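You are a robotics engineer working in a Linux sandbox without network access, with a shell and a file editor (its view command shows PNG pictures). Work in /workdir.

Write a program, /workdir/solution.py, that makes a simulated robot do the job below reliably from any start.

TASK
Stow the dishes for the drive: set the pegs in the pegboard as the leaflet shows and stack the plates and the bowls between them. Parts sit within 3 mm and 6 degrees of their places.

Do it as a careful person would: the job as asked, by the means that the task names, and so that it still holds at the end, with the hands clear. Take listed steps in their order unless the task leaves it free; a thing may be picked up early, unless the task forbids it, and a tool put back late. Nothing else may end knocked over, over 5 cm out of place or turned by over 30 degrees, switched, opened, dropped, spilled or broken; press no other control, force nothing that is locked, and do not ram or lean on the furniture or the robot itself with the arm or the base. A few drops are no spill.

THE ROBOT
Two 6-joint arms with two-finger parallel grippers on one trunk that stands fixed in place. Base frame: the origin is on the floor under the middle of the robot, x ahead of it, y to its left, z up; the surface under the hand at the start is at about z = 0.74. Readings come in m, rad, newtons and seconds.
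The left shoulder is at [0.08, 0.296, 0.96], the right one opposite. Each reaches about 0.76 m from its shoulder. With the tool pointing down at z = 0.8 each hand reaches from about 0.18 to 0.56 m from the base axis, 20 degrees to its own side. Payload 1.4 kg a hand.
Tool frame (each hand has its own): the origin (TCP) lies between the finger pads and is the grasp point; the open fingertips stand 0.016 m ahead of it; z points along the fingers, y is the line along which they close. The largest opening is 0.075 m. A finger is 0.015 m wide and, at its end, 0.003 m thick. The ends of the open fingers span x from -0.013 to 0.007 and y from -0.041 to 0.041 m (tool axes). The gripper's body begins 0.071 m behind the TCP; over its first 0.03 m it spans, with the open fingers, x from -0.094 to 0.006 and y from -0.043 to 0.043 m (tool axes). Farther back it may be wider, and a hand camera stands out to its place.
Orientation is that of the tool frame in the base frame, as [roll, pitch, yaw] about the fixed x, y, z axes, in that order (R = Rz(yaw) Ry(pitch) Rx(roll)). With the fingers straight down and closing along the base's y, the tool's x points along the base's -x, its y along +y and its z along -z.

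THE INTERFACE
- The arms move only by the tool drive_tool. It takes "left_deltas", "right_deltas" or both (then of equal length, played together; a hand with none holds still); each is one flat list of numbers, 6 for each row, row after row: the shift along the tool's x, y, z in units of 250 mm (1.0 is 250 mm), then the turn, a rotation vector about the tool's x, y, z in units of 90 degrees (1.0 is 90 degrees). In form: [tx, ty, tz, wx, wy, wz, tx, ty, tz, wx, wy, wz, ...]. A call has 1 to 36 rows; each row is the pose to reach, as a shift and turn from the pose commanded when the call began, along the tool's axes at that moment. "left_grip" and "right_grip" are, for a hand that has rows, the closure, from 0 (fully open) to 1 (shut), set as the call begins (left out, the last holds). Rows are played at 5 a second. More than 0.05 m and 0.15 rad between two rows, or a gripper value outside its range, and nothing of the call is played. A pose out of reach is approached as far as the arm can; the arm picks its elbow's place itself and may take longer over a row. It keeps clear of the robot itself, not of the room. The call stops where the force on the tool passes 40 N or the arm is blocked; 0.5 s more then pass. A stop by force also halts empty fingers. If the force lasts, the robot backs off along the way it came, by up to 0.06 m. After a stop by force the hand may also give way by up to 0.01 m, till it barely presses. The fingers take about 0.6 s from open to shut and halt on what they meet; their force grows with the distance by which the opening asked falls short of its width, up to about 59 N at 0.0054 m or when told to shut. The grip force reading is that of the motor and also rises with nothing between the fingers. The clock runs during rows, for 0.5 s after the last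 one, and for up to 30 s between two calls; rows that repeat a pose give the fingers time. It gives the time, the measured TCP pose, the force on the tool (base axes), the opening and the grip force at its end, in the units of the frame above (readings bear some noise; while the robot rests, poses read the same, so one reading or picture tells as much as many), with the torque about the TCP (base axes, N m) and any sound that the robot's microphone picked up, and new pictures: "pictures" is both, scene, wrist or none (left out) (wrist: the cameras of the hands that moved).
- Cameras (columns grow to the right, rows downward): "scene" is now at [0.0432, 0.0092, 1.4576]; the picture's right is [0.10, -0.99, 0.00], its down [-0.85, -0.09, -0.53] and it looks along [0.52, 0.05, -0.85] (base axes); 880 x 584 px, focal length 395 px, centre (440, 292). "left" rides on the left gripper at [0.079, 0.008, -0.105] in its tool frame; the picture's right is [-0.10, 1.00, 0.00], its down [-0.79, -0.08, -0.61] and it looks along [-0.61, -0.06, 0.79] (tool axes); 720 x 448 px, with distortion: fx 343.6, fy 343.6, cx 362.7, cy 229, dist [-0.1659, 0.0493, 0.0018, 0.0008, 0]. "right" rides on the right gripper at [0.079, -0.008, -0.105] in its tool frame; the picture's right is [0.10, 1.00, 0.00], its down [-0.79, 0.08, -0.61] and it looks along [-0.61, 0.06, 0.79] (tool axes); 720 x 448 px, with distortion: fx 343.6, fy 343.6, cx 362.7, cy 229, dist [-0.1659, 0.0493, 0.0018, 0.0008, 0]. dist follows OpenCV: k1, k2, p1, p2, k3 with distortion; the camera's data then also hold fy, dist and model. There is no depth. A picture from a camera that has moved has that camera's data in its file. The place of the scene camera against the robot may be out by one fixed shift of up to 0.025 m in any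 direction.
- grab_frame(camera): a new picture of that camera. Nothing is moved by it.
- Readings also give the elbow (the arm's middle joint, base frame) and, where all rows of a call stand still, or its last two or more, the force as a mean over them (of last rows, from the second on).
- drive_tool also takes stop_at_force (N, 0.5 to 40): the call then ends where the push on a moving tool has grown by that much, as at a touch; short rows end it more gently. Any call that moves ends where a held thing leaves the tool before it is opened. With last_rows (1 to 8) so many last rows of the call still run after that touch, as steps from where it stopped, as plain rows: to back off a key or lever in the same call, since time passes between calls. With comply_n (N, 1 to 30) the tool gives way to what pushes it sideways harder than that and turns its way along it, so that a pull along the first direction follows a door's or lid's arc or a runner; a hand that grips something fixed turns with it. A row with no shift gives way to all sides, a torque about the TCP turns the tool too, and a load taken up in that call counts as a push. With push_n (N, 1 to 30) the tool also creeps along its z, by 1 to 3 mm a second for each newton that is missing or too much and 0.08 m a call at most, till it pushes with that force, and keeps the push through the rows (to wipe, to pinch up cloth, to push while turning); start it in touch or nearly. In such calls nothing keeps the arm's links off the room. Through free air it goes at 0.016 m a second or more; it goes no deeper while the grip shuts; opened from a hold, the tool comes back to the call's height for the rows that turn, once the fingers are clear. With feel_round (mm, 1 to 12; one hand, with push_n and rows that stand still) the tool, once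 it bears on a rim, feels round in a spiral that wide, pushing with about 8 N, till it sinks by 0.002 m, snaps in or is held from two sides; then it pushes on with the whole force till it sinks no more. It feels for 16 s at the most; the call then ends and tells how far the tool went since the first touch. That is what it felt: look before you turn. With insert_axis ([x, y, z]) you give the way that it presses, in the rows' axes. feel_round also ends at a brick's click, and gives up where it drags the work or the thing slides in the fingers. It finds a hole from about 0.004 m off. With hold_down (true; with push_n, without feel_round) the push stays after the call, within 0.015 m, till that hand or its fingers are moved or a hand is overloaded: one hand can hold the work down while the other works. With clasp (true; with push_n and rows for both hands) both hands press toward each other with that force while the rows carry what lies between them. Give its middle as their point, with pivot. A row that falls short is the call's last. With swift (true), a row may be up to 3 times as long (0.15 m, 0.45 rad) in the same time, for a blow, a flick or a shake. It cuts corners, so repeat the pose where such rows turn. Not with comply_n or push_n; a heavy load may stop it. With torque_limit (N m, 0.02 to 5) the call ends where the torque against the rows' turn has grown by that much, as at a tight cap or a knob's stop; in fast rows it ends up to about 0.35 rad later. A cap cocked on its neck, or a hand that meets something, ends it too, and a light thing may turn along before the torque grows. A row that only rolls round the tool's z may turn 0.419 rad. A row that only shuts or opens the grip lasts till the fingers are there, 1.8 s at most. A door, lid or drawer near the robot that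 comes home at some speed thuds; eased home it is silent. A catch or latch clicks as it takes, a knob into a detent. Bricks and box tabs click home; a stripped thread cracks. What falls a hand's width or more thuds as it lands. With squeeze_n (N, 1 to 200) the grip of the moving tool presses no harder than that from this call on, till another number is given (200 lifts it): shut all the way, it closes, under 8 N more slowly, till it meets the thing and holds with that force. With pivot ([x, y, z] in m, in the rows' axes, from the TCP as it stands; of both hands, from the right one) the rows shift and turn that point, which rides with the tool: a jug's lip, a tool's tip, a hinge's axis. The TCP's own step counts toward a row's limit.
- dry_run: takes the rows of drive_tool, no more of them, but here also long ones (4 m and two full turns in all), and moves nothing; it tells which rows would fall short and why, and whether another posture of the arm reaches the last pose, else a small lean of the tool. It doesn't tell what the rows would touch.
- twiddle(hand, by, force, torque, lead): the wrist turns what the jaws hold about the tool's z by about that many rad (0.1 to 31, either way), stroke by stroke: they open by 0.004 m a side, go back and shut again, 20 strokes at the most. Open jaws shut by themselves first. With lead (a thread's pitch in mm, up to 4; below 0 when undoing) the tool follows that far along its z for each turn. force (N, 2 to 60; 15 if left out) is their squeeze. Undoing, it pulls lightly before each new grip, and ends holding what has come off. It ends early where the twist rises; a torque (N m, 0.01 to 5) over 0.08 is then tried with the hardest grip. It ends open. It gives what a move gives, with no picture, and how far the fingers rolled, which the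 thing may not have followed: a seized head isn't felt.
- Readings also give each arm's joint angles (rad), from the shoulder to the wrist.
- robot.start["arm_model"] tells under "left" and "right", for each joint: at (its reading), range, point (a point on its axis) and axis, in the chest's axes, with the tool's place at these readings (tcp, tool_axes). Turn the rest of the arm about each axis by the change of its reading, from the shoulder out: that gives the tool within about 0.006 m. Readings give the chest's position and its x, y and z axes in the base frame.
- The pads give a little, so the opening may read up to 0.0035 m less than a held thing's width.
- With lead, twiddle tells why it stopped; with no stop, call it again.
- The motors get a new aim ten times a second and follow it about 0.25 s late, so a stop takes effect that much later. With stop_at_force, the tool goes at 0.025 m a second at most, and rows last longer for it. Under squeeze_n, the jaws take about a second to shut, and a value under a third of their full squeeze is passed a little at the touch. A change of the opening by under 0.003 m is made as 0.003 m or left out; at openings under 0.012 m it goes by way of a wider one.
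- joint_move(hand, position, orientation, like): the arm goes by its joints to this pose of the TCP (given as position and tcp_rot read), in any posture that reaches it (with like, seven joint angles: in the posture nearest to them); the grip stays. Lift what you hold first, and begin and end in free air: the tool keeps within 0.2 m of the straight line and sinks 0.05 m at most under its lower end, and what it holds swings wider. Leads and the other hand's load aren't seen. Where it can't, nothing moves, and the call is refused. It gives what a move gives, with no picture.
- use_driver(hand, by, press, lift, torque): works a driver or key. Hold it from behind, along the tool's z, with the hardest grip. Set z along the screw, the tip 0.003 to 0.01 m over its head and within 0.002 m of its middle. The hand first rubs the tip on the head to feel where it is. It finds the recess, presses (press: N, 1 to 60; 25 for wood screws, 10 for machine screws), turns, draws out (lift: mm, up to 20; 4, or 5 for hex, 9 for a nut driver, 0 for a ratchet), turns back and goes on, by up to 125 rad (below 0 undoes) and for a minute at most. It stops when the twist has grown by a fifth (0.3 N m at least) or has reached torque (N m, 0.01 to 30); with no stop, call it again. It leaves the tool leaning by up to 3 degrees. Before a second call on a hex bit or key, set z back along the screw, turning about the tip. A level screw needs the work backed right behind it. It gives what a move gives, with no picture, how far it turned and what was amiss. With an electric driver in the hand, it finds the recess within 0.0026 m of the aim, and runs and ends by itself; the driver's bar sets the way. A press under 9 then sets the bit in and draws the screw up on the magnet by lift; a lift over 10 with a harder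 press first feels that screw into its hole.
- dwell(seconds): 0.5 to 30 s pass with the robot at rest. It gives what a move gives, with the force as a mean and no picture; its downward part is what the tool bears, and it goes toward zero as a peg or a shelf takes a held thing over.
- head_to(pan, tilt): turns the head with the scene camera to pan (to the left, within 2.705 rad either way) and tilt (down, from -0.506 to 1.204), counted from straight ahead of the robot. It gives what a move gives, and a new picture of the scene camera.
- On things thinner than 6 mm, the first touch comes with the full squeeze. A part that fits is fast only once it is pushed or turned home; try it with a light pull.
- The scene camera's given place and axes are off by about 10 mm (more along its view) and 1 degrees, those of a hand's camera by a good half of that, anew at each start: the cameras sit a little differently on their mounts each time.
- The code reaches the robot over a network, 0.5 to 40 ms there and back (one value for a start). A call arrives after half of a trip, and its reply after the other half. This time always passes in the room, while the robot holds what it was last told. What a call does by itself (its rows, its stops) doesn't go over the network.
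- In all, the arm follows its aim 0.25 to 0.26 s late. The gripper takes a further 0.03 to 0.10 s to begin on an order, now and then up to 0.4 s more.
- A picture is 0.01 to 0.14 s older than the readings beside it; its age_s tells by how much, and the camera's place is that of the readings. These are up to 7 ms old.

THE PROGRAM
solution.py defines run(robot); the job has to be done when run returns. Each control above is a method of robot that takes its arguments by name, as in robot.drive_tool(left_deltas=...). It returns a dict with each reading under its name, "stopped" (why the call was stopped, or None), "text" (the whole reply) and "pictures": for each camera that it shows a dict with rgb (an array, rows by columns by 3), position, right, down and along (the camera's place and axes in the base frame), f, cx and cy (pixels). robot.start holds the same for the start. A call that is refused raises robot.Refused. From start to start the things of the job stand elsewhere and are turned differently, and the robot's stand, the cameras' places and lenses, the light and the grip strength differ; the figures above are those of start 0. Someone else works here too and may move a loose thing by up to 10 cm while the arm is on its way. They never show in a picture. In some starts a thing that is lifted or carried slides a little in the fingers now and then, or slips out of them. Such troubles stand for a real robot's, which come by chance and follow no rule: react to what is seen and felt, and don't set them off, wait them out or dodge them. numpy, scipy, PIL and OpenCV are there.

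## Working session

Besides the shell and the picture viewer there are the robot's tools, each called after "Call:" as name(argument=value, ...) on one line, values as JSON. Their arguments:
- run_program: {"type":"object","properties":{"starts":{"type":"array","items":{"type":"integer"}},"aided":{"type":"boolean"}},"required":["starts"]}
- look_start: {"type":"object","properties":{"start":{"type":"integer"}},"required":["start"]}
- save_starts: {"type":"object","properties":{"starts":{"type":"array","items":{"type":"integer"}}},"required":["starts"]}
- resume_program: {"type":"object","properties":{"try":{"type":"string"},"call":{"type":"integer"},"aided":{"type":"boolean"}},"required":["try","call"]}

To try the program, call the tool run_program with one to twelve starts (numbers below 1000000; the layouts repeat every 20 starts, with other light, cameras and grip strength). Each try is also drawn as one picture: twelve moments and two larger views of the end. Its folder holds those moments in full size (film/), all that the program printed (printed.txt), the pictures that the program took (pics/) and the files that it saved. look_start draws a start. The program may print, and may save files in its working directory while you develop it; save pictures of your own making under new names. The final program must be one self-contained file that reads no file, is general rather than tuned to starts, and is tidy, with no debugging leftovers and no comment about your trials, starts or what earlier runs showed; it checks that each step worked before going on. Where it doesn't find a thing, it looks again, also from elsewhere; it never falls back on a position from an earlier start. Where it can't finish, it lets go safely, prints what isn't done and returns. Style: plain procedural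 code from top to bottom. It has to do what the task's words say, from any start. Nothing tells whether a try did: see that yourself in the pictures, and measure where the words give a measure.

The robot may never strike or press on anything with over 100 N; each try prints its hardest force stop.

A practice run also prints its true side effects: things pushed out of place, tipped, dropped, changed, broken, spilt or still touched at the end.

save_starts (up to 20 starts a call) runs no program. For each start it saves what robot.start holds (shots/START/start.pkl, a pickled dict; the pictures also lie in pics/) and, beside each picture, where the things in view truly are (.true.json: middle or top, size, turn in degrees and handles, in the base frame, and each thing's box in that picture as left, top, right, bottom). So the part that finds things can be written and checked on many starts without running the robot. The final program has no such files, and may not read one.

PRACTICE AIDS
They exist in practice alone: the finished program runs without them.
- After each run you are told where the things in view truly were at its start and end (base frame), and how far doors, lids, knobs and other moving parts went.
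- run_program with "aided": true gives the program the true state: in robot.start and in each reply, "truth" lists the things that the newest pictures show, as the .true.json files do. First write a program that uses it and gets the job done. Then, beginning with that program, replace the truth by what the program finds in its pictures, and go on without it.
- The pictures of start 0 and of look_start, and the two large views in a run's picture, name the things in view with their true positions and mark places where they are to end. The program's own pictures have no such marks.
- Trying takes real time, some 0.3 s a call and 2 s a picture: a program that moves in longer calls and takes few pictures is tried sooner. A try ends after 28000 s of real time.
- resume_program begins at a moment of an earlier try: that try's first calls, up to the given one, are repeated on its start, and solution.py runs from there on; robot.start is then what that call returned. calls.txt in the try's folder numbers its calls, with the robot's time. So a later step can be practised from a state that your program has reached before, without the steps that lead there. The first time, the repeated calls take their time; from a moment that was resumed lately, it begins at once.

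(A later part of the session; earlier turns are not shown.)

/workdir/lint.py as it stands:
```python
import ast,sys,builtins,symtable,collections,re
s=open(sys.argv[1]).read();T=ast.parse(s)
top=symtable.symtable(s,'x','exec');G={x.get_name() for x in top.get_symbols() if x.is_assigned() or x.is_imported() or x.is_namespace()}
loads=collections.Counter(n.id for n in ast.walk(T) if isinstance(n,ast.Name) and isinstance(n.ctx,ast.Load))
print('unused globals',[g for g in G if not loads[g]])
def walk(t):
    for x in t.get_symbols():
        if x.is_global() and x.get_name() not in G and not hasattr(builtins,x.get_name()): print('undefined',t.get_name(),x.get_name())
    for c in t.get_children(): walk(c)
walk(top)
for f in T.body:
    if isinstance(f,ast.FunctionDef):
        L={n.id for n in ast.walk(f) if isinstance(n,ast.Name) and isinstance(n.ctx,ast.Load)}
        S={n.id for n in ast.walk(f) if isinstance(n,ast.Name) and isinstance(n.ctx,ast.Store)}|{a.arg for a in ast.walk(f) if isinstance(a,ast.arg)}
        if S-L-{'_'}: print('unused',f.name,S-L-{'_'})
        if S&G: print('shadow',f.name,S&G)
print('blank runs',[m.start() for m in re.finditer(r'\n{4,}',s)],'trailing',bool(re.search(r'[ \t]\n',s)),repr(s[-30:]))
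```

```bash
cd /workdir && cat src/40_plan.py src/50_travel.py src/55_survey.py src/60_calibration.py
```

```text
# ---------------------------------------------------------------- planning

def hand_points(*openings):
    """The hand as balls (x, y, z, radius) in the tool frame, with the fingers at each of the openings."""
    balls = [(*HAND_CAMERA, 0.024), (0.05, 0, -0.117, 0.018), (0.01, 0, -0.117, 0.02)]
    balls += [(-0.044, 0, z, 0.04) for z in (-0.11, -0.14, -0.17, -0.2)]
    body = product(np.linspace(-0.09, 0.003, 6), np.linspace(-0.048, 0.048, 6), (-0.072, -0.1))
    balls += [(x, y, z, 0.006) for x, y, z in body]
    for z in (0.016, 0.008, 0.0, -0.01, -0.02, -0.03, -0.04, -0.055):
        edge = np.interp(-z, [-0.016, 0.04, 0.055], [-0.008, -0.06, -0.094])
        thickness = np.interp(-z, [-0.016, 0.005, 0.015, 0.055], [0.003, 0.006, 0.01, 0.025])
        sides = [opening / 2 for opening in openings] + [max(openings) / 2 + thickness]
        width = np.linspace(edge, 0.005, int(2 + (0.005 - edge) / 0.014))
        balls += [(x, way * side, z, 0) for way, side, x in product((-1, 1), sides, width)]
    return np.array(balls)


def thing_points(kind):
    """A peg or a dish as balls in its own frame."""
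    if kind in PEG_LENGTH:
        return np.array([(0, 0, z, PEG_RADIUS) for z in np.linspace(0, PEG_LENGTH[kind] - PEG_RADIUS, 5)])
    radius, height = DISH[kind]["radius"], DISH[kind]["height"]
    foot = radius - (height - 0.008) * np.tan(WALL_SLOPE)
    points = np.r_[circle(radius, 0, 24), circle(foot, -height, 24), circle(foot / 2, -height, 8)]
    return np.c_[points, np.zeros(len(points))]


def free_spots(kit, kind):
    """Where things of a kind are still to go, in the board's frame; dishes from the bottom up."""
    if kind in PEG_LENGTH:
        spots = hole_places(PEG_NODES[kind])
    else:
        heights = DISH[kind]["height"] + DISH[kind]["nesting"] * np.arange(DISH[kind]["count"])
        spots = hole_places(STACK_NODE[kind]) + np.outer(heights, UP)
    return [spot for spot in map(tuple, spots) if spot not in kit["placed"]]


def standing(kit):
    """All that stands about, as things with a kind and a pose."""
    return kit["loose"] + [{"kind": kind, "pose": kit["board"] @ frame(spot)} for spot, kind in kit["placed"].items()]


def obstacles(things):
    """Things as upright cylinders (x, y, radius, top)."""
    cylinders = [(0, 0, 0, 0)]
    for thing in things:
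        kind, pose = thing["kind"], thing["pose"]
        if kind in PEG_LENGTH:
            ends = apply(pose, [[0, 0, 0.005], [0, 0, PEG_LENGTH[kind] - 0.014]])
            cylinders += [(x, y, PEG_RADIUS, z + PEG_RADIUS) for x, y, z in ends]
        else:
            radius = DISH[kind]["radius"]
            cylinders.append((*pose[:2, 3], radius, pose[2, 3] + radius * np.sin(lean(pose))))
    return np.array(cylinders)


def clearance(pose, balls, cylinders):
    points = apply(pose, balls[:, :3])[:, None]
    beside = np.hypot(points[..., 0] - cylinders[:, 0], points[..., 1] - cylinders[:, 1]) - cylinders[:, 2]
    above = points[..., 2] - cylinders[:, 3]
    gaps = np.hypot(np.maximum(beside, 0), np.maximum(above, 0)) + np.minimum(np.maximum(beside, above), 0)
    return (gaps.min(1) - balls[:, 3]).min()


def strain(arm, pose):
    """How awkward a pose of the tool is for the arm; infinite where it cannot take it."""
    wrist = apply(pose, [-0.044, 0, -0.166]) - arm_base(arm)
    axes = turn(-np.arctan2(wrist[1], wrist[0]) * UP) @ pose[:3, :3]
    dip, sway = np.arctan2(-axes[2, 2], axes[0, 2]), np.arcsin(axes[1, 2])
    roll = np.arctan2(axes[1, 0], axes[1, 1])
    out, rise = np.hypot(*wrist[:2]) - 0.02 - 0.074 * np.cos(dip), wrist[2] + 0.074 * np.sin(dip)
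    stretch = np.hypot(out, rise)
    if stretch > 0.512 or abs(sway) > 1.2 or abs(roll) > 1.9 or out < 0.08:
        return np.inf
    bend = dip + np.arctan2(rise, out) - np.arccos(stretch / 0.516) + 0.24
    room = clearance(shifted(pose, -arm_base(arm)), np.array([[*HAND_CAMERA, 0.035]]), TRUNK)
    if abs(bend) > 1.43 or room < 0.012:
        return np.inf
    excess = np.array([stretch - 0.445, 0.04 - room, bend - 1.25, abs(roll) - 1.6])
    near_limits = np.maximum(excess / [0.018, 0.012, 0.12, 0.2], 0)
    return near_limits @ near_limits + (sway / 0.5) ** 2 + (roll / 1.1) ** 2


def grips(kind):
    """Ways to hold a thing: its pose in the tool frame, the room that the hand and its view need, and a cost."""
    found, in_sight = [], np.zeros((0, 3))
    if kind in PEG_LENGTH:
        opening, depth = (0.031, 0.017) if kind == "short" else (0.032, 0.023)
        in_sight = np.array([[-0.04, 0, 0.02], [0.04, 0, 0.02]])
        for tilt in np.radians(np.arange(5, 60, 5)):
            hand = hand_pose([0, 0, PEG_LENGTH[kind] - depth], 0, tilt) @ frame([0.001, 0, -0.011])
            found.append({"hold": invert(hand), "cost": ((tilt - 0.35) / 0.3) ** 2})
    else:
        opening = 0.034
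        for side in (-1, 1):
            for tilt in np.radians([0, 10, 20, 30, 40]):
                wall = hand_pose([0, -side * DISH[kind]["radius"], 0], 0, 0, side * WALL_SLOPE)
                hand = wall @ frame([0.005, 0, 0.011], turn([0, -tilt, 0])) @ frame(-FINGERTIP * [1, 0, 1])
                found.append({"hold": invert(hand), "cost": ((tilt - 0.15) / 0.3) ** 2})
    for grip in found:
        view = np.c_[apply(grip["hold"], in_sight), np.full(len(in_sight), 0.012)]
        hand = hand_points(opening, 0.018 if kind in PEG_LENGTH else 0.008)
        grip.update(kind=kind, opening=opening, balls=np.r_[hand, view])
    return found


def alike(pose, other):
    return apart(pose, other) < 0.025 and np.linalg.norm(pose_error(pose, other)[3:]) < 0.25


def best_hold(arm, kit, grip, place, cylinders):
    """The cheapest way for a grip to hold a thing at a place: the cost, and the thing's frame turned to suit it."""
    best, balls, (back, left, right) = (np.inf, None), grip["balls"], kit["bounds"]
    for yaw in np.arange(0, 2 * np.pi, np.pi / 20):
        pose = place @ spin(yaw) @ invert(grip["hold"])
        cost = strain(arm, pose) + 2 * sum(alike(pose, failed) for failed in arm["failed"])
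        if cost >= best[0]:
            continue
        x, y, z = apply(pose, balls[:, :3]).T
        gap = min(clearance(pose, balls, cylinders), (z - balls[:, 3]).min() - BOARD_Z + 0.008)
        outside = max(x.max() - back, y.max() - left, right - y.min(), 0)
        cost += (max(0.007 - gap, 0) / 0.004) ** 2 + (outside / 0.02) ** 2
        if gap > -0.004 and cost < best[0]:
            best = cost, place @ spin(yaw)
    return best


def ways_to_put(kit, arm, grip, spots):
    """The best hold at each of the spots, with those before it already filled."""
    places = [kit["board"] @ frame(spot) for spot in spots]
    things = [thing for thing in standing(kit) if all(apart(thing["pose"], place) > 0.015 for place in places)]
    things += [{"kind": grip["kind"], "pose": place} for place in places]
    view = np.c_[np.linspace(arm["mount"][:3, 3], grip["hold"][:3, 3], 8)[1:5], np.full(4, 0.008)]
    grip = {**grip, "balls": np.r_[grip["balls"], view]} if grip["kind"] in PEG_LENGTH else grip
    return [best_hold(arm, kit, grip, place, obstacles(things[:p - len(places)])) for p, place in enumerate(places)]


def raised(kind, pose):
    """Whether a thing is a dish that lies on something other than the table."""
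    return kind in DISH and pose[2, 3] > TABLE_Z + DISH[kind]["height"] + 0.007


def in_the_way(thing, place):
    """Whether a loose thing has to be moved before another of its kind is brought to a place."""
    kind, pose = thing["kind"], thing["pose"]
    return raised(kind, pose) or apart(pose, place) < (2 * DISH[kind]["radius"] if kind in DISH else 0.015)


def plan(kit, arms, kind, spots):
    """Share the loose things of a kind among the spots, and return the first transfer."""
    things, ways = [thing for thing in kit["loose"] if thing["kind"] == kind], {}
    urgent = [([thing], [spot]) for thing in things for spot in spots if in_the_way(thing, kit["board"] @ frame(spot))]
    things, spots = max(urgent, key=lambda pair: pair[0][0]["pose"][2, 3], default=(things, spots))
    others = [obstacles(other for other in standing(kit)
                        if other["kind"] != kind or apart(other["pose"], thing["pose"]) > 0.015) for thing in things]
    for arm, grip in product(arms, grips(kind)):
        takes = [best_hold(arm, kit, grip, thing["pose"], cylinders) for thing, cylinders in zip(things, others)]
        puts = ways_to_put(kit, arm, grip, spots)
        for (p, (put_cost, put)), (t, (take_cost, source)) in product(enumerate(puts), enumerate(takes)):
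            cost = min(grip["cost"] + take_cost + put_cost + 0.5 * arm["parked"], 100)
            if (t, p) not in ways or cost < ways[t, p]["cost"]:
                ways[t, p] = {"cost": cost, "arm": arm, "grip": grip, "thing": things[t], "take": source,
                              "put": put, "spot": spots[p]}
    orders = permutations(range(max(len(things), len(spots))))
    shares = [[ways[t, p] for p, t in enumerate(order) if (t, p) in ways] for order in orders]
    share = [way for way in min(shares, key=lambda share: sum(way["cost"] for way in share)) if way["cost"] < 100]
    if not share:
        raise Trouble(f"no {NAME[kind]} was found within reach")
    return share[0]


def plan_put(kit, arm, spots):
    """Where and how to put the thing that the arm already holds."""
    options = [(*ways_to_put(kit, arm, arm["held"], [spot])[0], spot) for spot in spots]
    _, put, spot = min(options, key=lambda option: option[0])
    if put is None:
        raise Trouble(f"the {NAME[arm['held']['kind']]} cannot be brought to its place")
    return {"arm": arm, "put": put, "spot": spot}


# ---------------------------------------------------------------- travel

def travel(kit, arm, goal, opening=None):
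    """Rise, cross at the lowest height that clears everything, and come down to the goal."""
    start, balls, cylinders = tool_pose(arm), hand_points(max(arm["opening"], opening or 0)), obstacles(standing(kit))
    height = min(start[2, 3], goal[2, 3] + 0.05)
    if arm["held"]:
        load = thing_points(arm["held"]["kind"])
        balls = np.r_[balls, np.c_[apply(arm["held"]["hold"], load[:, :3]), load[:, 3]]]
    while True:
        ends = [shifted(pose, max(height - pose[2, 3], 0) * UP) for pose in (start, goal)]
        poses = [swing(arm, *ends, share) for share in np.linspace(0, 1, 20)]
        if height > 0.98 or all(clearance(pose, balls, cylinders) > 0.02 for pose in poses):
            break
        height += 0.008
    move(arm, (ends[0], 0.012), (ends[1], 0.03), opening=opening)
    move(arm, (goal, 0.012), rest=3)


def park(arm):
    """Draw the arm back to its own side, out of the other's way and out of the scene camera's view."""
    if not arm["parked"]:
        pose = tool_pose(arm)
        goal = hand_pose(arm_base(arm) * [1, 1, 0] + [0.12, 0.094 * arm["side"], 1.0], 0.65 * arm["side"], 0)
        move(arm, (shifted(pose, np.clip(0.92 - pose[2, 3], 0, 0.08) * UP), 0.02), (goal, 0.04))
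        arm["parked"] = True


# ---------------------------------------------------------------- the survey

def scene_views(kit):
    """Views of the scene camera: first as the head stands, then with the head turned this way and that."""
    robot = kit["robot"]
    pan, tilt = robot.start["head pan, tilt"]
    for aside, down in ((None, None), (0.3, -0.1), (-0.3, -0.1), (0, -0.3), (0, 0)):
        if aside is not None:
            robot.head_to(pan=pan + aside, tilt=tilt + down)
        picture = robot.grab_frame(camera="scene")["pictures"]["scene"]
        yield make_view(picture, camera_pose(picture) @ kit["scene_fix"], kit["gains"])


def first_look(kit):
    """Find the board, and correct the scene camera's colours and its pose so that the board lies level on the table."""
    for view in scene_views(kit):
        seen, count = find_board(view, frame([0.55, 0.05, BOARD_Z]), 0.05, 0.02)
        if count >= 29:
            kit["board"] = level(seen, BOARD_Z)
            kit["scene_fix"] = kit["scene_fix"] @ invert(view["pose"]) @ kit["board"] @ invert(seen) @ view["pose"]
            kit["gains"] = kit["gains"] * white_balance(view, seen)
            return
    raise Trouble("the pegboard was not found")


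def is_placed(kit, kind, pose, doubt):
    """Whether a thing that is seen at a pose, with some doubt about its height, is one that is in its place already."""
    places = [kit["board"] @ frame(spot) for spot, other in kit["placed"].items() if other == kind]
    return any(apart(pose, place) < 0.025 and pose[2, 3] < place[2, 3] + doubt for place in places)


def find_loose(kit, view, kind):
    """The things of a kind that stand in the holder or on the table."""
    x, y = kit["board"][:2, 3]
    if kind in PEG_LENGTH:
        found = find_things(view, kind, frame([x - 0.14, y, HOLDER_Z]), (0.23, 0.35))
    else:
        found = find_things(view, kind, frame([x - 0.08, y, TABLE_Z + DISH[kind]["height"]]), (0.3, 0.56))
    return [{"kind": kind, "pose": pose} for pose in found if not is_placed(kit, kind, pose, 0.02)]


def survey(kit, arms):
    """Find the board and the things that are neither in their places nor in a hand."""
    held = [arm["held"]["kind"] for arm in arms if arm["held"]]
    wanted = {kind: len(free_spots(kit, kind)) - held.count(kind) for kind in COLOUR}
    kit["loose"] = []
    for view in scene_views(kit):
        seen, count = find_board(view, kit["board"], 0.01, 0.003)
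        if count >= 8 and apart(seen, kit["board"]) > 0.006:
            kit["board"] = level(seen, BOARD_Z)
        found = [thing for kind in COLOUR for thing in find_loose(kit, view, kind)[:wanted[kind]]]
        kit["loose"] = max(kit["loose"], found, key=len)
        if len(found) == sum(wanted.values()):
            break
    for kind in DISH:
        if sum(thing["kind"] == kind for thing in kit["loose"]) < wanted[kind] and kind in kit["placed"].values():
            # A dish that is seen nowhere else may have fallen into its stack.
            kit["loose"].append({"kind": kind, "pose": kit["board"] @ frame(free_spots(kit, kind)[0])})
    sides = [kit["board"][1, 3] + way for way in (0.25, -0.25)] + [thing["pose"][1, 3] for thing in kit["loose"]]
    kit["bounds"] = kit["board"][0, 3] + 0.18, max(sides) + 0.1, min(sides) - 0.06


# ---------------------------------------------------------------- calibration

def fingertip_places(opening):
    return np.array([FINGERTIP * [1, side, 1] + [0, side * opening / 2, 0] for side in (-1, 1)])


def find_fingertips(arm, views):
    """Pixels of the two open fingertips: the ends of what is dark in all the views."""
    brightest = np.max([view["rgb"][..., 0] for view in views], axis=0)
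    tips = []
    for guess in project({**views[0], "pose": arm["mount"]}, fingertip_places(FULL_OPENING)):
        left, top = np.round(guess).astype(int) - 36
        window = cv2.resize(brightest[top:top + 72, left:left + 72], None, fx=4, fy=4, interpolation=cv2.INTER_LINEAR)
        dark, light = np.percentile(window, [3, 50])
        _, labels, boxes, _ = cv2.connectedComponentsWithStats((window < 0.6 * dark + 0.4 * light).astype(np.uint8))
        rows, columns = np.nonzero(labels == 1 + np.argmax(boxes[1:, 4]))
        end = rows < rows.min() + 12
        tips.append([left + (columns[end].mean() - 1.5) / 4, top + (rows.min() - 2) / 4])
    return np.array(tips)


def refit_arm(arm, view):
    """Fit the arm's errors to its sightings of the board and of its own fingertips. Returns the worst miss."""
    def misses(errors):
        mount = nudge(errors[CAMERA_ERRORS]) @ arm["mount"]
        return np.array([pose_error(true_forward(arm, q, errors)[0] @ mount @ seen, board) * [1, 1, 1, 0.25, 0.25, 0.25]
                         for q, seen, board in arm["sightings"]])

    def residuals(x):
        errors, tips = x * ERROR_SPREAD, np.zeros(0)
        if arm["tips"] is not None:
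            mount = nudge(errors[CAMERA_ERRORS]) @ arm["mount"]
            tips = project({**view, "pose": mount}, fingertip_places(FULL_OPENING)) - arm["tips"]
        return np.r_[misses(errors).ravel() / 0.001, tips.ravel() / 0.7, x]

    arm["errors"] = least_squares(residuals, arm["errors"] / ERROR_SPREAD, max_nfev=12).x * ERROR_SPREAD
    return np.linalg.norm(misses(arm["errors"]), axis=1).max()


def looking_pose(arm, target, height, yaw, tilt, roll):
    """A pose within reach from which the hand's camera sees the target above the fingers."""
    for more in np.arange(0, 0.8, 0.05):
        pose = hand_pose([0, 0, height], azimuth(arm, target) + yaw * arm["side"], tilt + more, roll * arm["side"])
        camera = pose @ arm["mount"]
        ray = camera[:3, :3] @ [0, -0.3, 1]
        pose = shifted(pose, target[:3, 3] - camera[:3, 3] - ray * (target[2, 3] - camera[2, 3]) / ray[2])
        if strain(arm, pose) < 3:
            break
    return pose


def calibrate(kit, arm):
    """Look at the board in several postures and fit the arm's errors to what the hand's camera sees."""
    board, views = kit["board"], []
    arm["sightings"], arm["tips"] = [], None
    for height, yaw, tilt, roll in LOOKING_POSTURES:
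        pose = looking_pose(arm, board @ frame([0, 0.04 * arm["side"], 0]), height, yaw, tilt, roll)
        move(arm, (pose, 0.035), rest=6, opening=FULL_OPENING)
        view = hand_view(arm)
        seen, count = find_board(view, board, 0.03, 0.05)
        views.append(view)
        if count >= 10:
            if not arm["sightings"]:
                arm["gains"] = arm["gains"] * white_balance(view, seen)
            arm["sightings"].append((arm["q"], invert(view["pose"]) @ seen, board))
            refit_arm(arm, view)
    arm["tips"] = find_fingertips(arm, views)
    if len(arm["sightings"]) < 3 or refit_arm(arm, view) > 0.008:
        raise Trouble(f"the {arm['name']} arm could not be calibrated")
```

```bash
cd /workdir && cat src/70_steps.py src/75_pull.py src/80_run.py
```

```text
# ---------------------------------------------------------------- taking and placing

def pinched(hold):
    """A peg's pose in the hand, made to lie midway between the pads and along them."""
    return shifted(upright(hold, unit(hold[:3, 2] * [1, 0, 1])), [0, -hold[1, 3], 0])


def gripping(arm, kind):
    """Whether the shut fingers stand as far apart as the thing is thick."""
    return abs(arm["opening"] - 0.0185) < 0.003 if kind in PEG_LENGTH else 0.0005 < arm["opening"] < 0.006


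def held_pose(arm, view):
    """Measure anew how the held thing sits in the hand, and return its pose. It may have slid between the pads."""
    held, kind, tool = arm["held"], arm["held"]["kind"], tool_pose(arm)
    if not gripping(arm, kind):
        raise Trouble(f"the {NAME[kind]} slipped from the fingers")
    if kind in PEG_LENGTH:
        spread, reaches, enough, firmness = np.array([0.003, 0.0005, 0.003, 0.008, 0.03, 1e-4]), (6, 3, 2, 2), 0.7, 1.0
    else:
        spread, reaches, enough, firmness = np.r_[[0.004] * 3, 0.05, 0.05, 1e-4], (14, 7, 4, 2, 2), 0.42, 0.25

    def fit(slide):
        start = tool @ nudge(slide) @ held["taken"]
        pose, agreement = fit_body(view, kind, start, start, spread, reaches)
        merit = agreement - 0.06 * any(slide) - firmness * lean(invert(tool @ held["taken"]) @ pose)
        return merit, agreement, slide, pose

    best = max(map(fit, {(0,) * 6, held["slide"]}))
    if best[1] < enough:
        slides = product((-0.005, 0, 0.005), [0], (-0.005, 0, 0.005, 0.01), [0], 0.12 * np.arange(-3, 4), [0])
        best = max(map(fit, slides))
    _, agreement, held["slide"], pose = best
    if agreement < 0.6 * enough:
        raise Trouble(f"the {NAME[kind]} is not seen in the hand")
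    if held["hold"] is not held["taken"]:
        # A partly hidden outline leaves the distance in doubt, so the last measurement counts while it fits as well.
        steady, support = fit_body(view, kind, tool @ held["hold"], tool @ held["hold"], 0.12 * spread, (2, 2))
        pose = steady if support > agreement - 0.04 else pose
    held["hold"] = invert(tool) @ pose
    return pose


def board_from(kit, arm, view):
    """The board's pose as this arm reckons places in its present posture."""
    seen, count = find_board(view, arm["board"])
    if count >= 8 and apart(seen, kit["board"]) > 0.015:
        raise Trouble("the board is not where it was")
    arm["board"] = seen if count >= 8 else track_board(view, arm["board"], kit["placed"])
    return arm["board"]


def grasp(arm, grip, place, nested):
    """Come down on a thing and shut the fingers on it. A dish that sits in another is held nearer its rim."""
    kind, goal = grip["kind"], place @ invert(grip["hold"]) @ frame(-0.005 * nested * UP)
    move(arm, (shifted(goal, (0.035 if kind in PEG_LENGTH else 0.025) * place[:3, 2]), 0.006), (goal, 0.007))
    settle(arm, np.zeros(3), goal[:3, 3], 0.0012)
    set_fingers(arm, 0.0)
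    if not gripping(arm, kind):
        raise Trouble(f"the {NAME[kind]} was missed")
    hold = invert(tool_pose(arm)) @ place
    hold = pinched(hold) if kind in PEG_LENGTH else hold
    arm["held"] = {**grip, "grip": grip, "hold": hold, "taken": hold, "slide": (0,) * 6, "origin": place}
    move(arm, (shifted(tool_pose(arm), 0.02 * UP), 0.005), rest=0)


def take(kit, arm, way):
    """Find a loose thing with the hand's camera and lift it, unless it turns out to be in its place already."""
    grip, kind, place = way["grip"], way["grip"]["kind"], way["take"]
    reach, rise = (0.016, 0.045) if kind in PEG_LENGTH else (0.04, 0.035)
    for _ in range(3):
        travel(kit, arm, place @ frame(rise * UP) @ invert(grip["hold"]), grip["opening"])
        found = find_things(hand_view(arm), kind, place, (reach, reach))
        if not found:
            raise Trouble(f"the {NAME[kind]} is not where it was")
        expected, place = place, aligned(place, found[0])
        if np.linalg.norm((place - expected)[:3, 3]) < 0.012:
            break
    kit["loose"] = [thing for thing in kit["loose"] if thing is not way["thing"]]
    if not is_placed(kit, kind, place, 0.005):
        grasp(arm, grip, place, raised(kind, place) and lean(place) < 0.1)


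def over(arm, place, height, plumb=False):
    """The tool's pose from which a turn of the shoulder alone brings the held thing down to its place.

    With plumb the thing is straight above its place, and the wrist has to help.
    """
    hold = arm["held"]["hold"]
    q = inverse(arm, place @ invert(hold), arm["q"])[0]
    jacobian = point_jacobian(arm, hold[:3, 3], q)[1]
    if plumb:
        q[CREEPING] += np.linalg.solve(jacobian[:, CREEPING], height * UP)
    else:
        q[1] += height / jacobian[2, 1]
    return true_forward(arm, q)[0]


def sight(kit, arm, seat):
    """Take a picture, and return the poses of the held thing and of a seat that is given in the board's frame."""
    view = hand_view(arm)
    return held_pose(arm, view), board_from(kit, arm, view) @ seat


def line_up(kit, arm, seat, point, within, heights, clear=0.0):
    """Aim by sight, till a turn of the shoulder would lower a point of the held thing to where it is in a seat.

    The point ends within the range of heights above that target, and wide corrections are made clear above it.
    Returns the point in the tool frame and its target.
    """
    for _ in range(8):
        thing, goal = sight(kit, arm, seat)
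        tip, target = apply(arm["held"]["hold"], point), apply(goal, point)
        place, jacobian = point_jacobian(arm, tip)
        gap, arc = place - target, jacobian[:, 1] / jacobian[2, 1]
        miss = np.linalg.norm(gap - arc * gap[2])
        if lean(invert(goal) @ thing) > 0.06 or miss > 0.007:
            if clear and gap[2] < clear / 2:
                lower(arm, tip, target[2] + clear)
            move(arm, (over(arm, aligned(thing, goal), clear), 0.004), rest=3)
        elif not heights[0] < gap[2] < heights[1]:
            settle(arm, tip, target + arc * np.mean(heights), 0.001)
        elif miss < within:
            break
        settle(arm, tip, target, 0.0005, hold_height=True)
    if miss > within + 0.003:
        raise Trouble(f"the {NAME[arm['held']['kind']]} could not be lined up")
    return tip, target


def let_go(arm):
    """Open the fingers and draw them off: upward from a peg, and along the wall from a dish."""
    held = arm["held"]
    set_fingers(arm, held["opening"])
    pose = tool_pose(arm)
    pose = shifted(pose, 0.02 * (UP if held["kind"] in PEG_LENGTH else -pose[:3, 2]))
    move(arm, (pose, 0.005), (shifted(pose, 0.015 * UP), 0.01), rest=3)


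def check_place(kit, arm, kind, spot):
    """Look at a thing just released. Returns its pose, and how far it is off its spot as a share of the tolerance."""
    loose = 0.001 if kind in PEG_LENGTH else 0.004
    for rise in (0, 0.02, 0.03):
        if rise:
            move(arm, (shifted(tool_pose(arm), rise * UP), 0.01), rest=3)
        view = hand_view(arm)
        seat = board_from(kit, arm, view) @ frame(spot)
        pose, agreement = fit_body(view, kind, seat, seat, np.array([loose, loose, 0.004, 0.07, 0.07, 1e-4]))
        high, ray = pose[2, 3] - seat[2, 3], seat[:3, 3] - view["pose"][:3, 3]
        if kind in DISH and abs(high) < 0.002:
            # A dish that is down has a known height, which tells its distance better than its size does.
            pose = shifted(pose, -ray * high / ray[2])
        fault = max(np.linalg.norm(pose[:3, 3] - seat[:3, 3]) / TOLERANCE[0], lean(invert(seat) @ pose) / TOLERANCE[1])
        if agreement > 0.4 and (rise or fault < 0.7):
            return pose, fault
    raise Trouble(f"the {NAME[kind]} is not seen in its place")


def set_peg(kit, arm, place, hole):
    """Peck with the pin until it goes into its hole, and push the peg home.

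    The picture is least sure along its line of sight, so a pin that lands on the board is tried again along that line.
    """
    end, error = -PIN_LENGTH * UP, 0.0
    travel(kit, arm, over(arm, shifted(place, -end), 0.016))
    ray = (invert(kit["board"]) @ tool_pose(arm) @ arm["mount"])[:3, 3] - hole
    along = unit(ray * [1, 1, 0])
    pecks = [(0, 0), (0, 0), (1, 0), (-1, 0), (0, 1), (0, -1), (2, 0), (-2, 0), (3, 0), (-3, 0)]
    for farther, aside in 0.0013 * np.array(pecks):
        aim = hole + (error + farther) * along + aside * np.cross(UP, along)
        pin, mouth = line_up(kit, arm, frame(aim - end), end, 0.0008, (0.002, 0.014), 0.016)
        if lower(arm, pin, mouth[2] - 0.008, tries=3, touching=True) < mouth[2] - 0.0035:
            settle(arm, pin, mouth + end - 0.003 * UP, 0.001, tries=1, touching=True)
        thing, seat = sight(kit, arm, frame(hole))
        if 0.002 < thing[2, 3] - seat[2, 3] < 0.008:
            press(arm, pin, -4 * UP)
            thing, seat = sight(kit, arm, frame(hole))
        if thing[2, 3] - seat[2, 3] < 0.003 and apart(thing, seat) < 0.004:
            return
        if abs(thing[2, 3] - seat[2, 3] - PIN_LENGTH) < 0.003:
            error = (thing[2, 3] - seat[2, 3] - PIN_LENGTH) * (ray @ along) / ray[2]
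        lower(arm, pin, seat[2, 3] + 0.008)
    raise Trouble(f"the {NAME[arm['held']['kind']]} did not go into its hole")


def nests(kind, spot):
    """Whether a spot is that of a dish that goes into another."""
    return kind in DISH and spot[2] > DISH[kind]["height"] + 0.005


def drop_height(arm):
    """How far above its place the held dish has to be let go, for the outer finger to open clear of the rim below."""
    dish, tool = DISH[arm["held"]["kind"]], tool_pose(arm)
    tips = apply(tool, [[x, 0, FINGERTIP[2]] for x in (FINGERTIP[0], -0.008)]) - (tool @ arm["held"]["hold"])[:3, 3]
    depths = (dish["radius"] - np.hypot(*tips[:, :2].T)) * np.tan(WALL_SLOPE) - tips[:, 2]
    return max(depths.max() + 0.0035 - dish["nesting"], 0.0)


def stack_dish(kit, arm, place, spot):
    """Centre the dish between its pegs and lower it in stages."""
    kind = arm["held"]["kind"]
    foot, first = -DISH[kind]["height"] * UP, max(PEG_LENGTH[DISH[kind]["pegs"]] + 0.02 - spot[2], 0.03)
    astray = (invert(arm["board"]) @ arm["held"]["origin"])[:3, 3] * [1, 1, 0] - spot * [1, 1, 0]
    # A dish that was lifted again for sitting off centre is brought down a little to the other side.
    back = -0.001 * unit(astray) * (0.002 < np.linalg.norm(astray) < 0.015)
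    travel(kit, arm, over(arm, place, first, plumb=True))
    held_pose(arm, hand_view(arm))
    move(arm, (over(arm, place, first, plumb=True), 0.004), rest=3)
    for height, within, slack in ((first, 0.003, 0.006), (first / 2 + 0.003, 0.002, 0.004)):
        seat = invert(kit["board"]) @ over(arm, place, height, plumb=True) @ arm["held"]["hold"]
        line_up(kit, arm, frame(spot + height * UP, seat[:3, :3]), np.zeros(3), within, (-slack, slack))
    if not nests(kind, spot):
        tip, target = line_up(kit, arm, frame(spot + back), foot, 0.0008, (-0.001, 0.004))
        lower(arm, tip, target[2] - 0.002, tries=2, touching=True)
        return
    if back.any():
        # This pushes the dish below back toward the middle.
        line_up(kit, arm, frame(spot + 2 * back + 0.001 * UP), foot, 0.001, (-0.001, 0.002))
    for _ in range(2):
        line_up(kit, arm, frame(spot + drop_height(arm) * UP), foot, 0.0008, (-0.001, 0.002))


def fetch(kit, arms, kind, spots):
    """Take a thing for one of the spots, unless one is in a hand. Returns the arm, the thing's goal and the spot."""
    holders = [arm for arm in arms if arm["held"]]
    way = plan_put(kit, holders[0], spots) if holders else plan(kit, arms, kind, spots)
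    arm = way["arm"]
    park(arms[arm is arms[0]])
    if not holders:
        take(kit, arm, way)
    arm["board"] = kit["board"]
    return arm, way["put"], way["spot"]


def transfer(kit, arms, kind):
    """Bring one thing of a kind to its place. If it does not sit well there, lift it and put it again."""
    spots = free_spots(kit, kind)
    arm, place, spot = fetch(kit, arms, kind, spots if kind in PEG_LENGTH else spots[:1])
    if not arm["held"]:
        return
    for good_enough in (0.65, 0.75, 0.85, np.inf):
        grip = arm["held"]["grip"]
        (set_peg if kind in PEG_LENGTH else stack_dish)(kit, arm, place, np.array(spot))
        let_go(arm)
        pose, fault = check_place(kit, arm, kind, spot)
        if fault < good_enough:
            kit["placed"][spot], kit["faults"][spot] = kind, fault
            return
        grasp(arm, grip, aligned(place, pose), nests(kind, spot))


# ---------------------------------------------------------------- pulling the board nearer

def reach_needed(kit, arms, board):
    """How far the nearer arm has to reach for the farthest of the pegs that are still to be set."""
    places = [board @ frame(spot) for kind in PEG_LENGTH for spot in free_spots(kit, kind)]
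    return max((min(apart(place, frame(arm_base(arm))) for arm in arms) for place in places), default=0.0)


def dragged(board, hole, shift):
    """Where the board ends up when it is dragged by a hole, behind which it swings round."""
    for _ in range(8):
        angle = np.cross(board[:3, :3] @ hole, shift / 8)[2] / (DRAG_RADIUS ** 2 + hole @ hole)
        board = shifted(board @ frame(hole) @ spin(angle) @ frame(-hole), shift / 8)
    return board


def plan_pull(kit, arms):
    """The front hole and the pull on it that bring the board within reach, clear of all else and little moved."""
    loose, options = obstacles(kit["loose"]), []
    for hole in hole_places([(0, column) for column in range(COLUMNS)]):
        for shift in np.mgrid[-0.1:0:0.0025, -0.06:0.061:0.01, :1].reshape(3, -1).T:
            board = dragged(kit["board"], hole, shift)
            beside = np.abs(apply(invert(board), loose[:, :3])[:, :2]) - BOARD_HALF
            gap = np.min(np.linalg.norm(np.maximum(beside, 0), axis=1) - np.maximum(loose[:, 2], 0.025))
            if gap > 0.01 and tuple(hole) not in kit["placed"]:
                reach = max(reach_needed(kit, arms, board), EASY_REACH)
                too_far = reach > UTMOST_REACH, apart(board, kit["board"]) > SMALL_SHIFT
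                options.append(((*too_far, reach + 0.05 * np.linalg.norm(shift)), hole, shift))
    if not options:
        raise Trouble("the board is out of reach and cannot be pulled nearer")
    return min(options, key=lambda option: option[0])[1:]


def drag(kit, arm, hole, shift):
    """Draw the board along in short steps by the held peg, which is kept pressed into its hole."""
    goal, pull = shifted(tool_pose(arm), shift), 3.5
    for _ in range(12):
        start = tool_pose(arm)
        rest = (goal - start)[:3, 3] * [1, 1, 0]
        if rest @ unit(shift) < 0.004:
            return
        step = unit(rest) * min(np.linalg.norm(rest), 0.02)
        move(arm, (frame(start[:3, 3] + step, goal[:3, :3]), 0.004), force=pull * unit(rest) - 3 * UP)
        moved = (tool_pose(arm) - start)[:3, 3] * [1, 1, 0]
        pull = np.clip(pull + 100 * (step - moved) @ unit(rest), 0, 8)
        arm["board"] = dragged(arm["board"], hole, moved)
        kit["board"] = level(arm["board"], BOARD_Z)
        peg, seat = sight(kit, arm, frame(hole))
        if np.linalg.norm((peg - seat)[:3, 3]) > 0.007:
            raise Trouble("the peg came out of the board")
    raise Trouble("the board does not follow the pull")


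def pull_board(kit, arms, kind):
    """Set a peg in a front hole as a handle, and draw the board nearer by it."""
    hole, shift = plan_pull(kit, arms)
    arm, place, _ = fetch(kit, arms, kind, [tuple(hole)])
    set_peg(kit, arm, place, hole)
    drag(kit, arm, hole, shift)
    let_go(arm)
    park(arm)
    survey(kit, arms)


# ---------------------------------------------------------------- the job

def prepare(kit, arms):
    """Find the board and calibrate both arms against it."""
    first_look(kit)
    board = kit["board"]
    for arm in arms:
        calibrate(kit, arm)
        park(arm)
    survey(kit, arms)
    if apart(board, kit["board"]) > 0.006:
        raise Trouble("the board moved while the arms were calibrated")
    kit["ready"] = True


def draw_back(arms):
    """Park both arms, keeping hold of what is still in the fingers."""
    for arm in arms:
        if arm["held"] and not gripping(arm, arm["held"]["kind"]):
            arm["held"] = None
        if not arm["held"] and arm["opening"] < 0.025:
            set_fingers(arm, 0.034)
        park(arm)
        anchor(arm)


def put_back(kit, arm):
    """Set the held thing down where it was taken from."""
    pose = arm["held"]["origin"] @ invert(arm["held"]["taken"])
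    travel(kit, arm, shifted(pose, 0.025 * UP))
    move(arm, (pose, 0.005))
    let_go(arm)


def work(kit, arms):
    draw_back(arms)
    if kit["ready"]:
        survey(kit, arms)
    else:
        prepare(kit, arms)
    for kind in COLOUR:
        if free_spots(kit, kind) and reach_needed(kit, arms, kit["board"]) > UTMOST_REACH:
            pull_board(kit, arms, kind)
        while free_spots(kit, kind):
            transfer(kit, arms, kind)


def attempt(step, *arguments):
    """Run a step and tell whether it went through."""
    try:
        step(*arguments)
    except Exception as trouble:
        print(f"{type(trouble).__name__}: {trouble}")
        return False
    return True


def run(robot):
    arms = [make_arm(robot, "left"), make_arm(robot, "right")]
    kit = {"robot": robot, "scene_fix": np.eye(4), "gains": np.ones(3), "ready": False,
           "loose": [], "placed": {}, "faults": {}}
    for _ in range(TRIES):
        if attempt(work, kit, arms):
            break
        for arm in arms:
            if not arm["parked"]:
                arm["failed"].append(tool_pose(arm))
    for arm in arms:
        if arm["held"]:
            attempt(put_back, kit, arm)
        attempt(park, arm)
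    for kind in COLOUR:
        if free_spots(kit, kind):
            print(f"Not done: {len(free_spots(kit, kind))} x {NAME[kind]} not placed")
    for spot, kind in kit["placed"].items():
        if kit["faults"][spot] > 1:
            print(f"Not done: a {NAME[kind]} does not sit well")
```

```bash
cd /workdir && cat src/[0-8]*.py > solution.py && python3 lint.py solution.py; wc solution.py; grep -n "truth\|open(\|import " solution.py; cp solution.py old/final_v9.py; md5sum solution.py
```

```text
unused globals ['run']
blank runs [] trailing False 'ME[kind]} does not sit well")\n'
 1532  9853 74325 solution.py
6:from itertools import permutations, product
8:import cv2
9:import numpy as np
10:from scipy.optimize import least_squares
df9ae3be999b36418b3f24affbcd0ae3  solution.py
```

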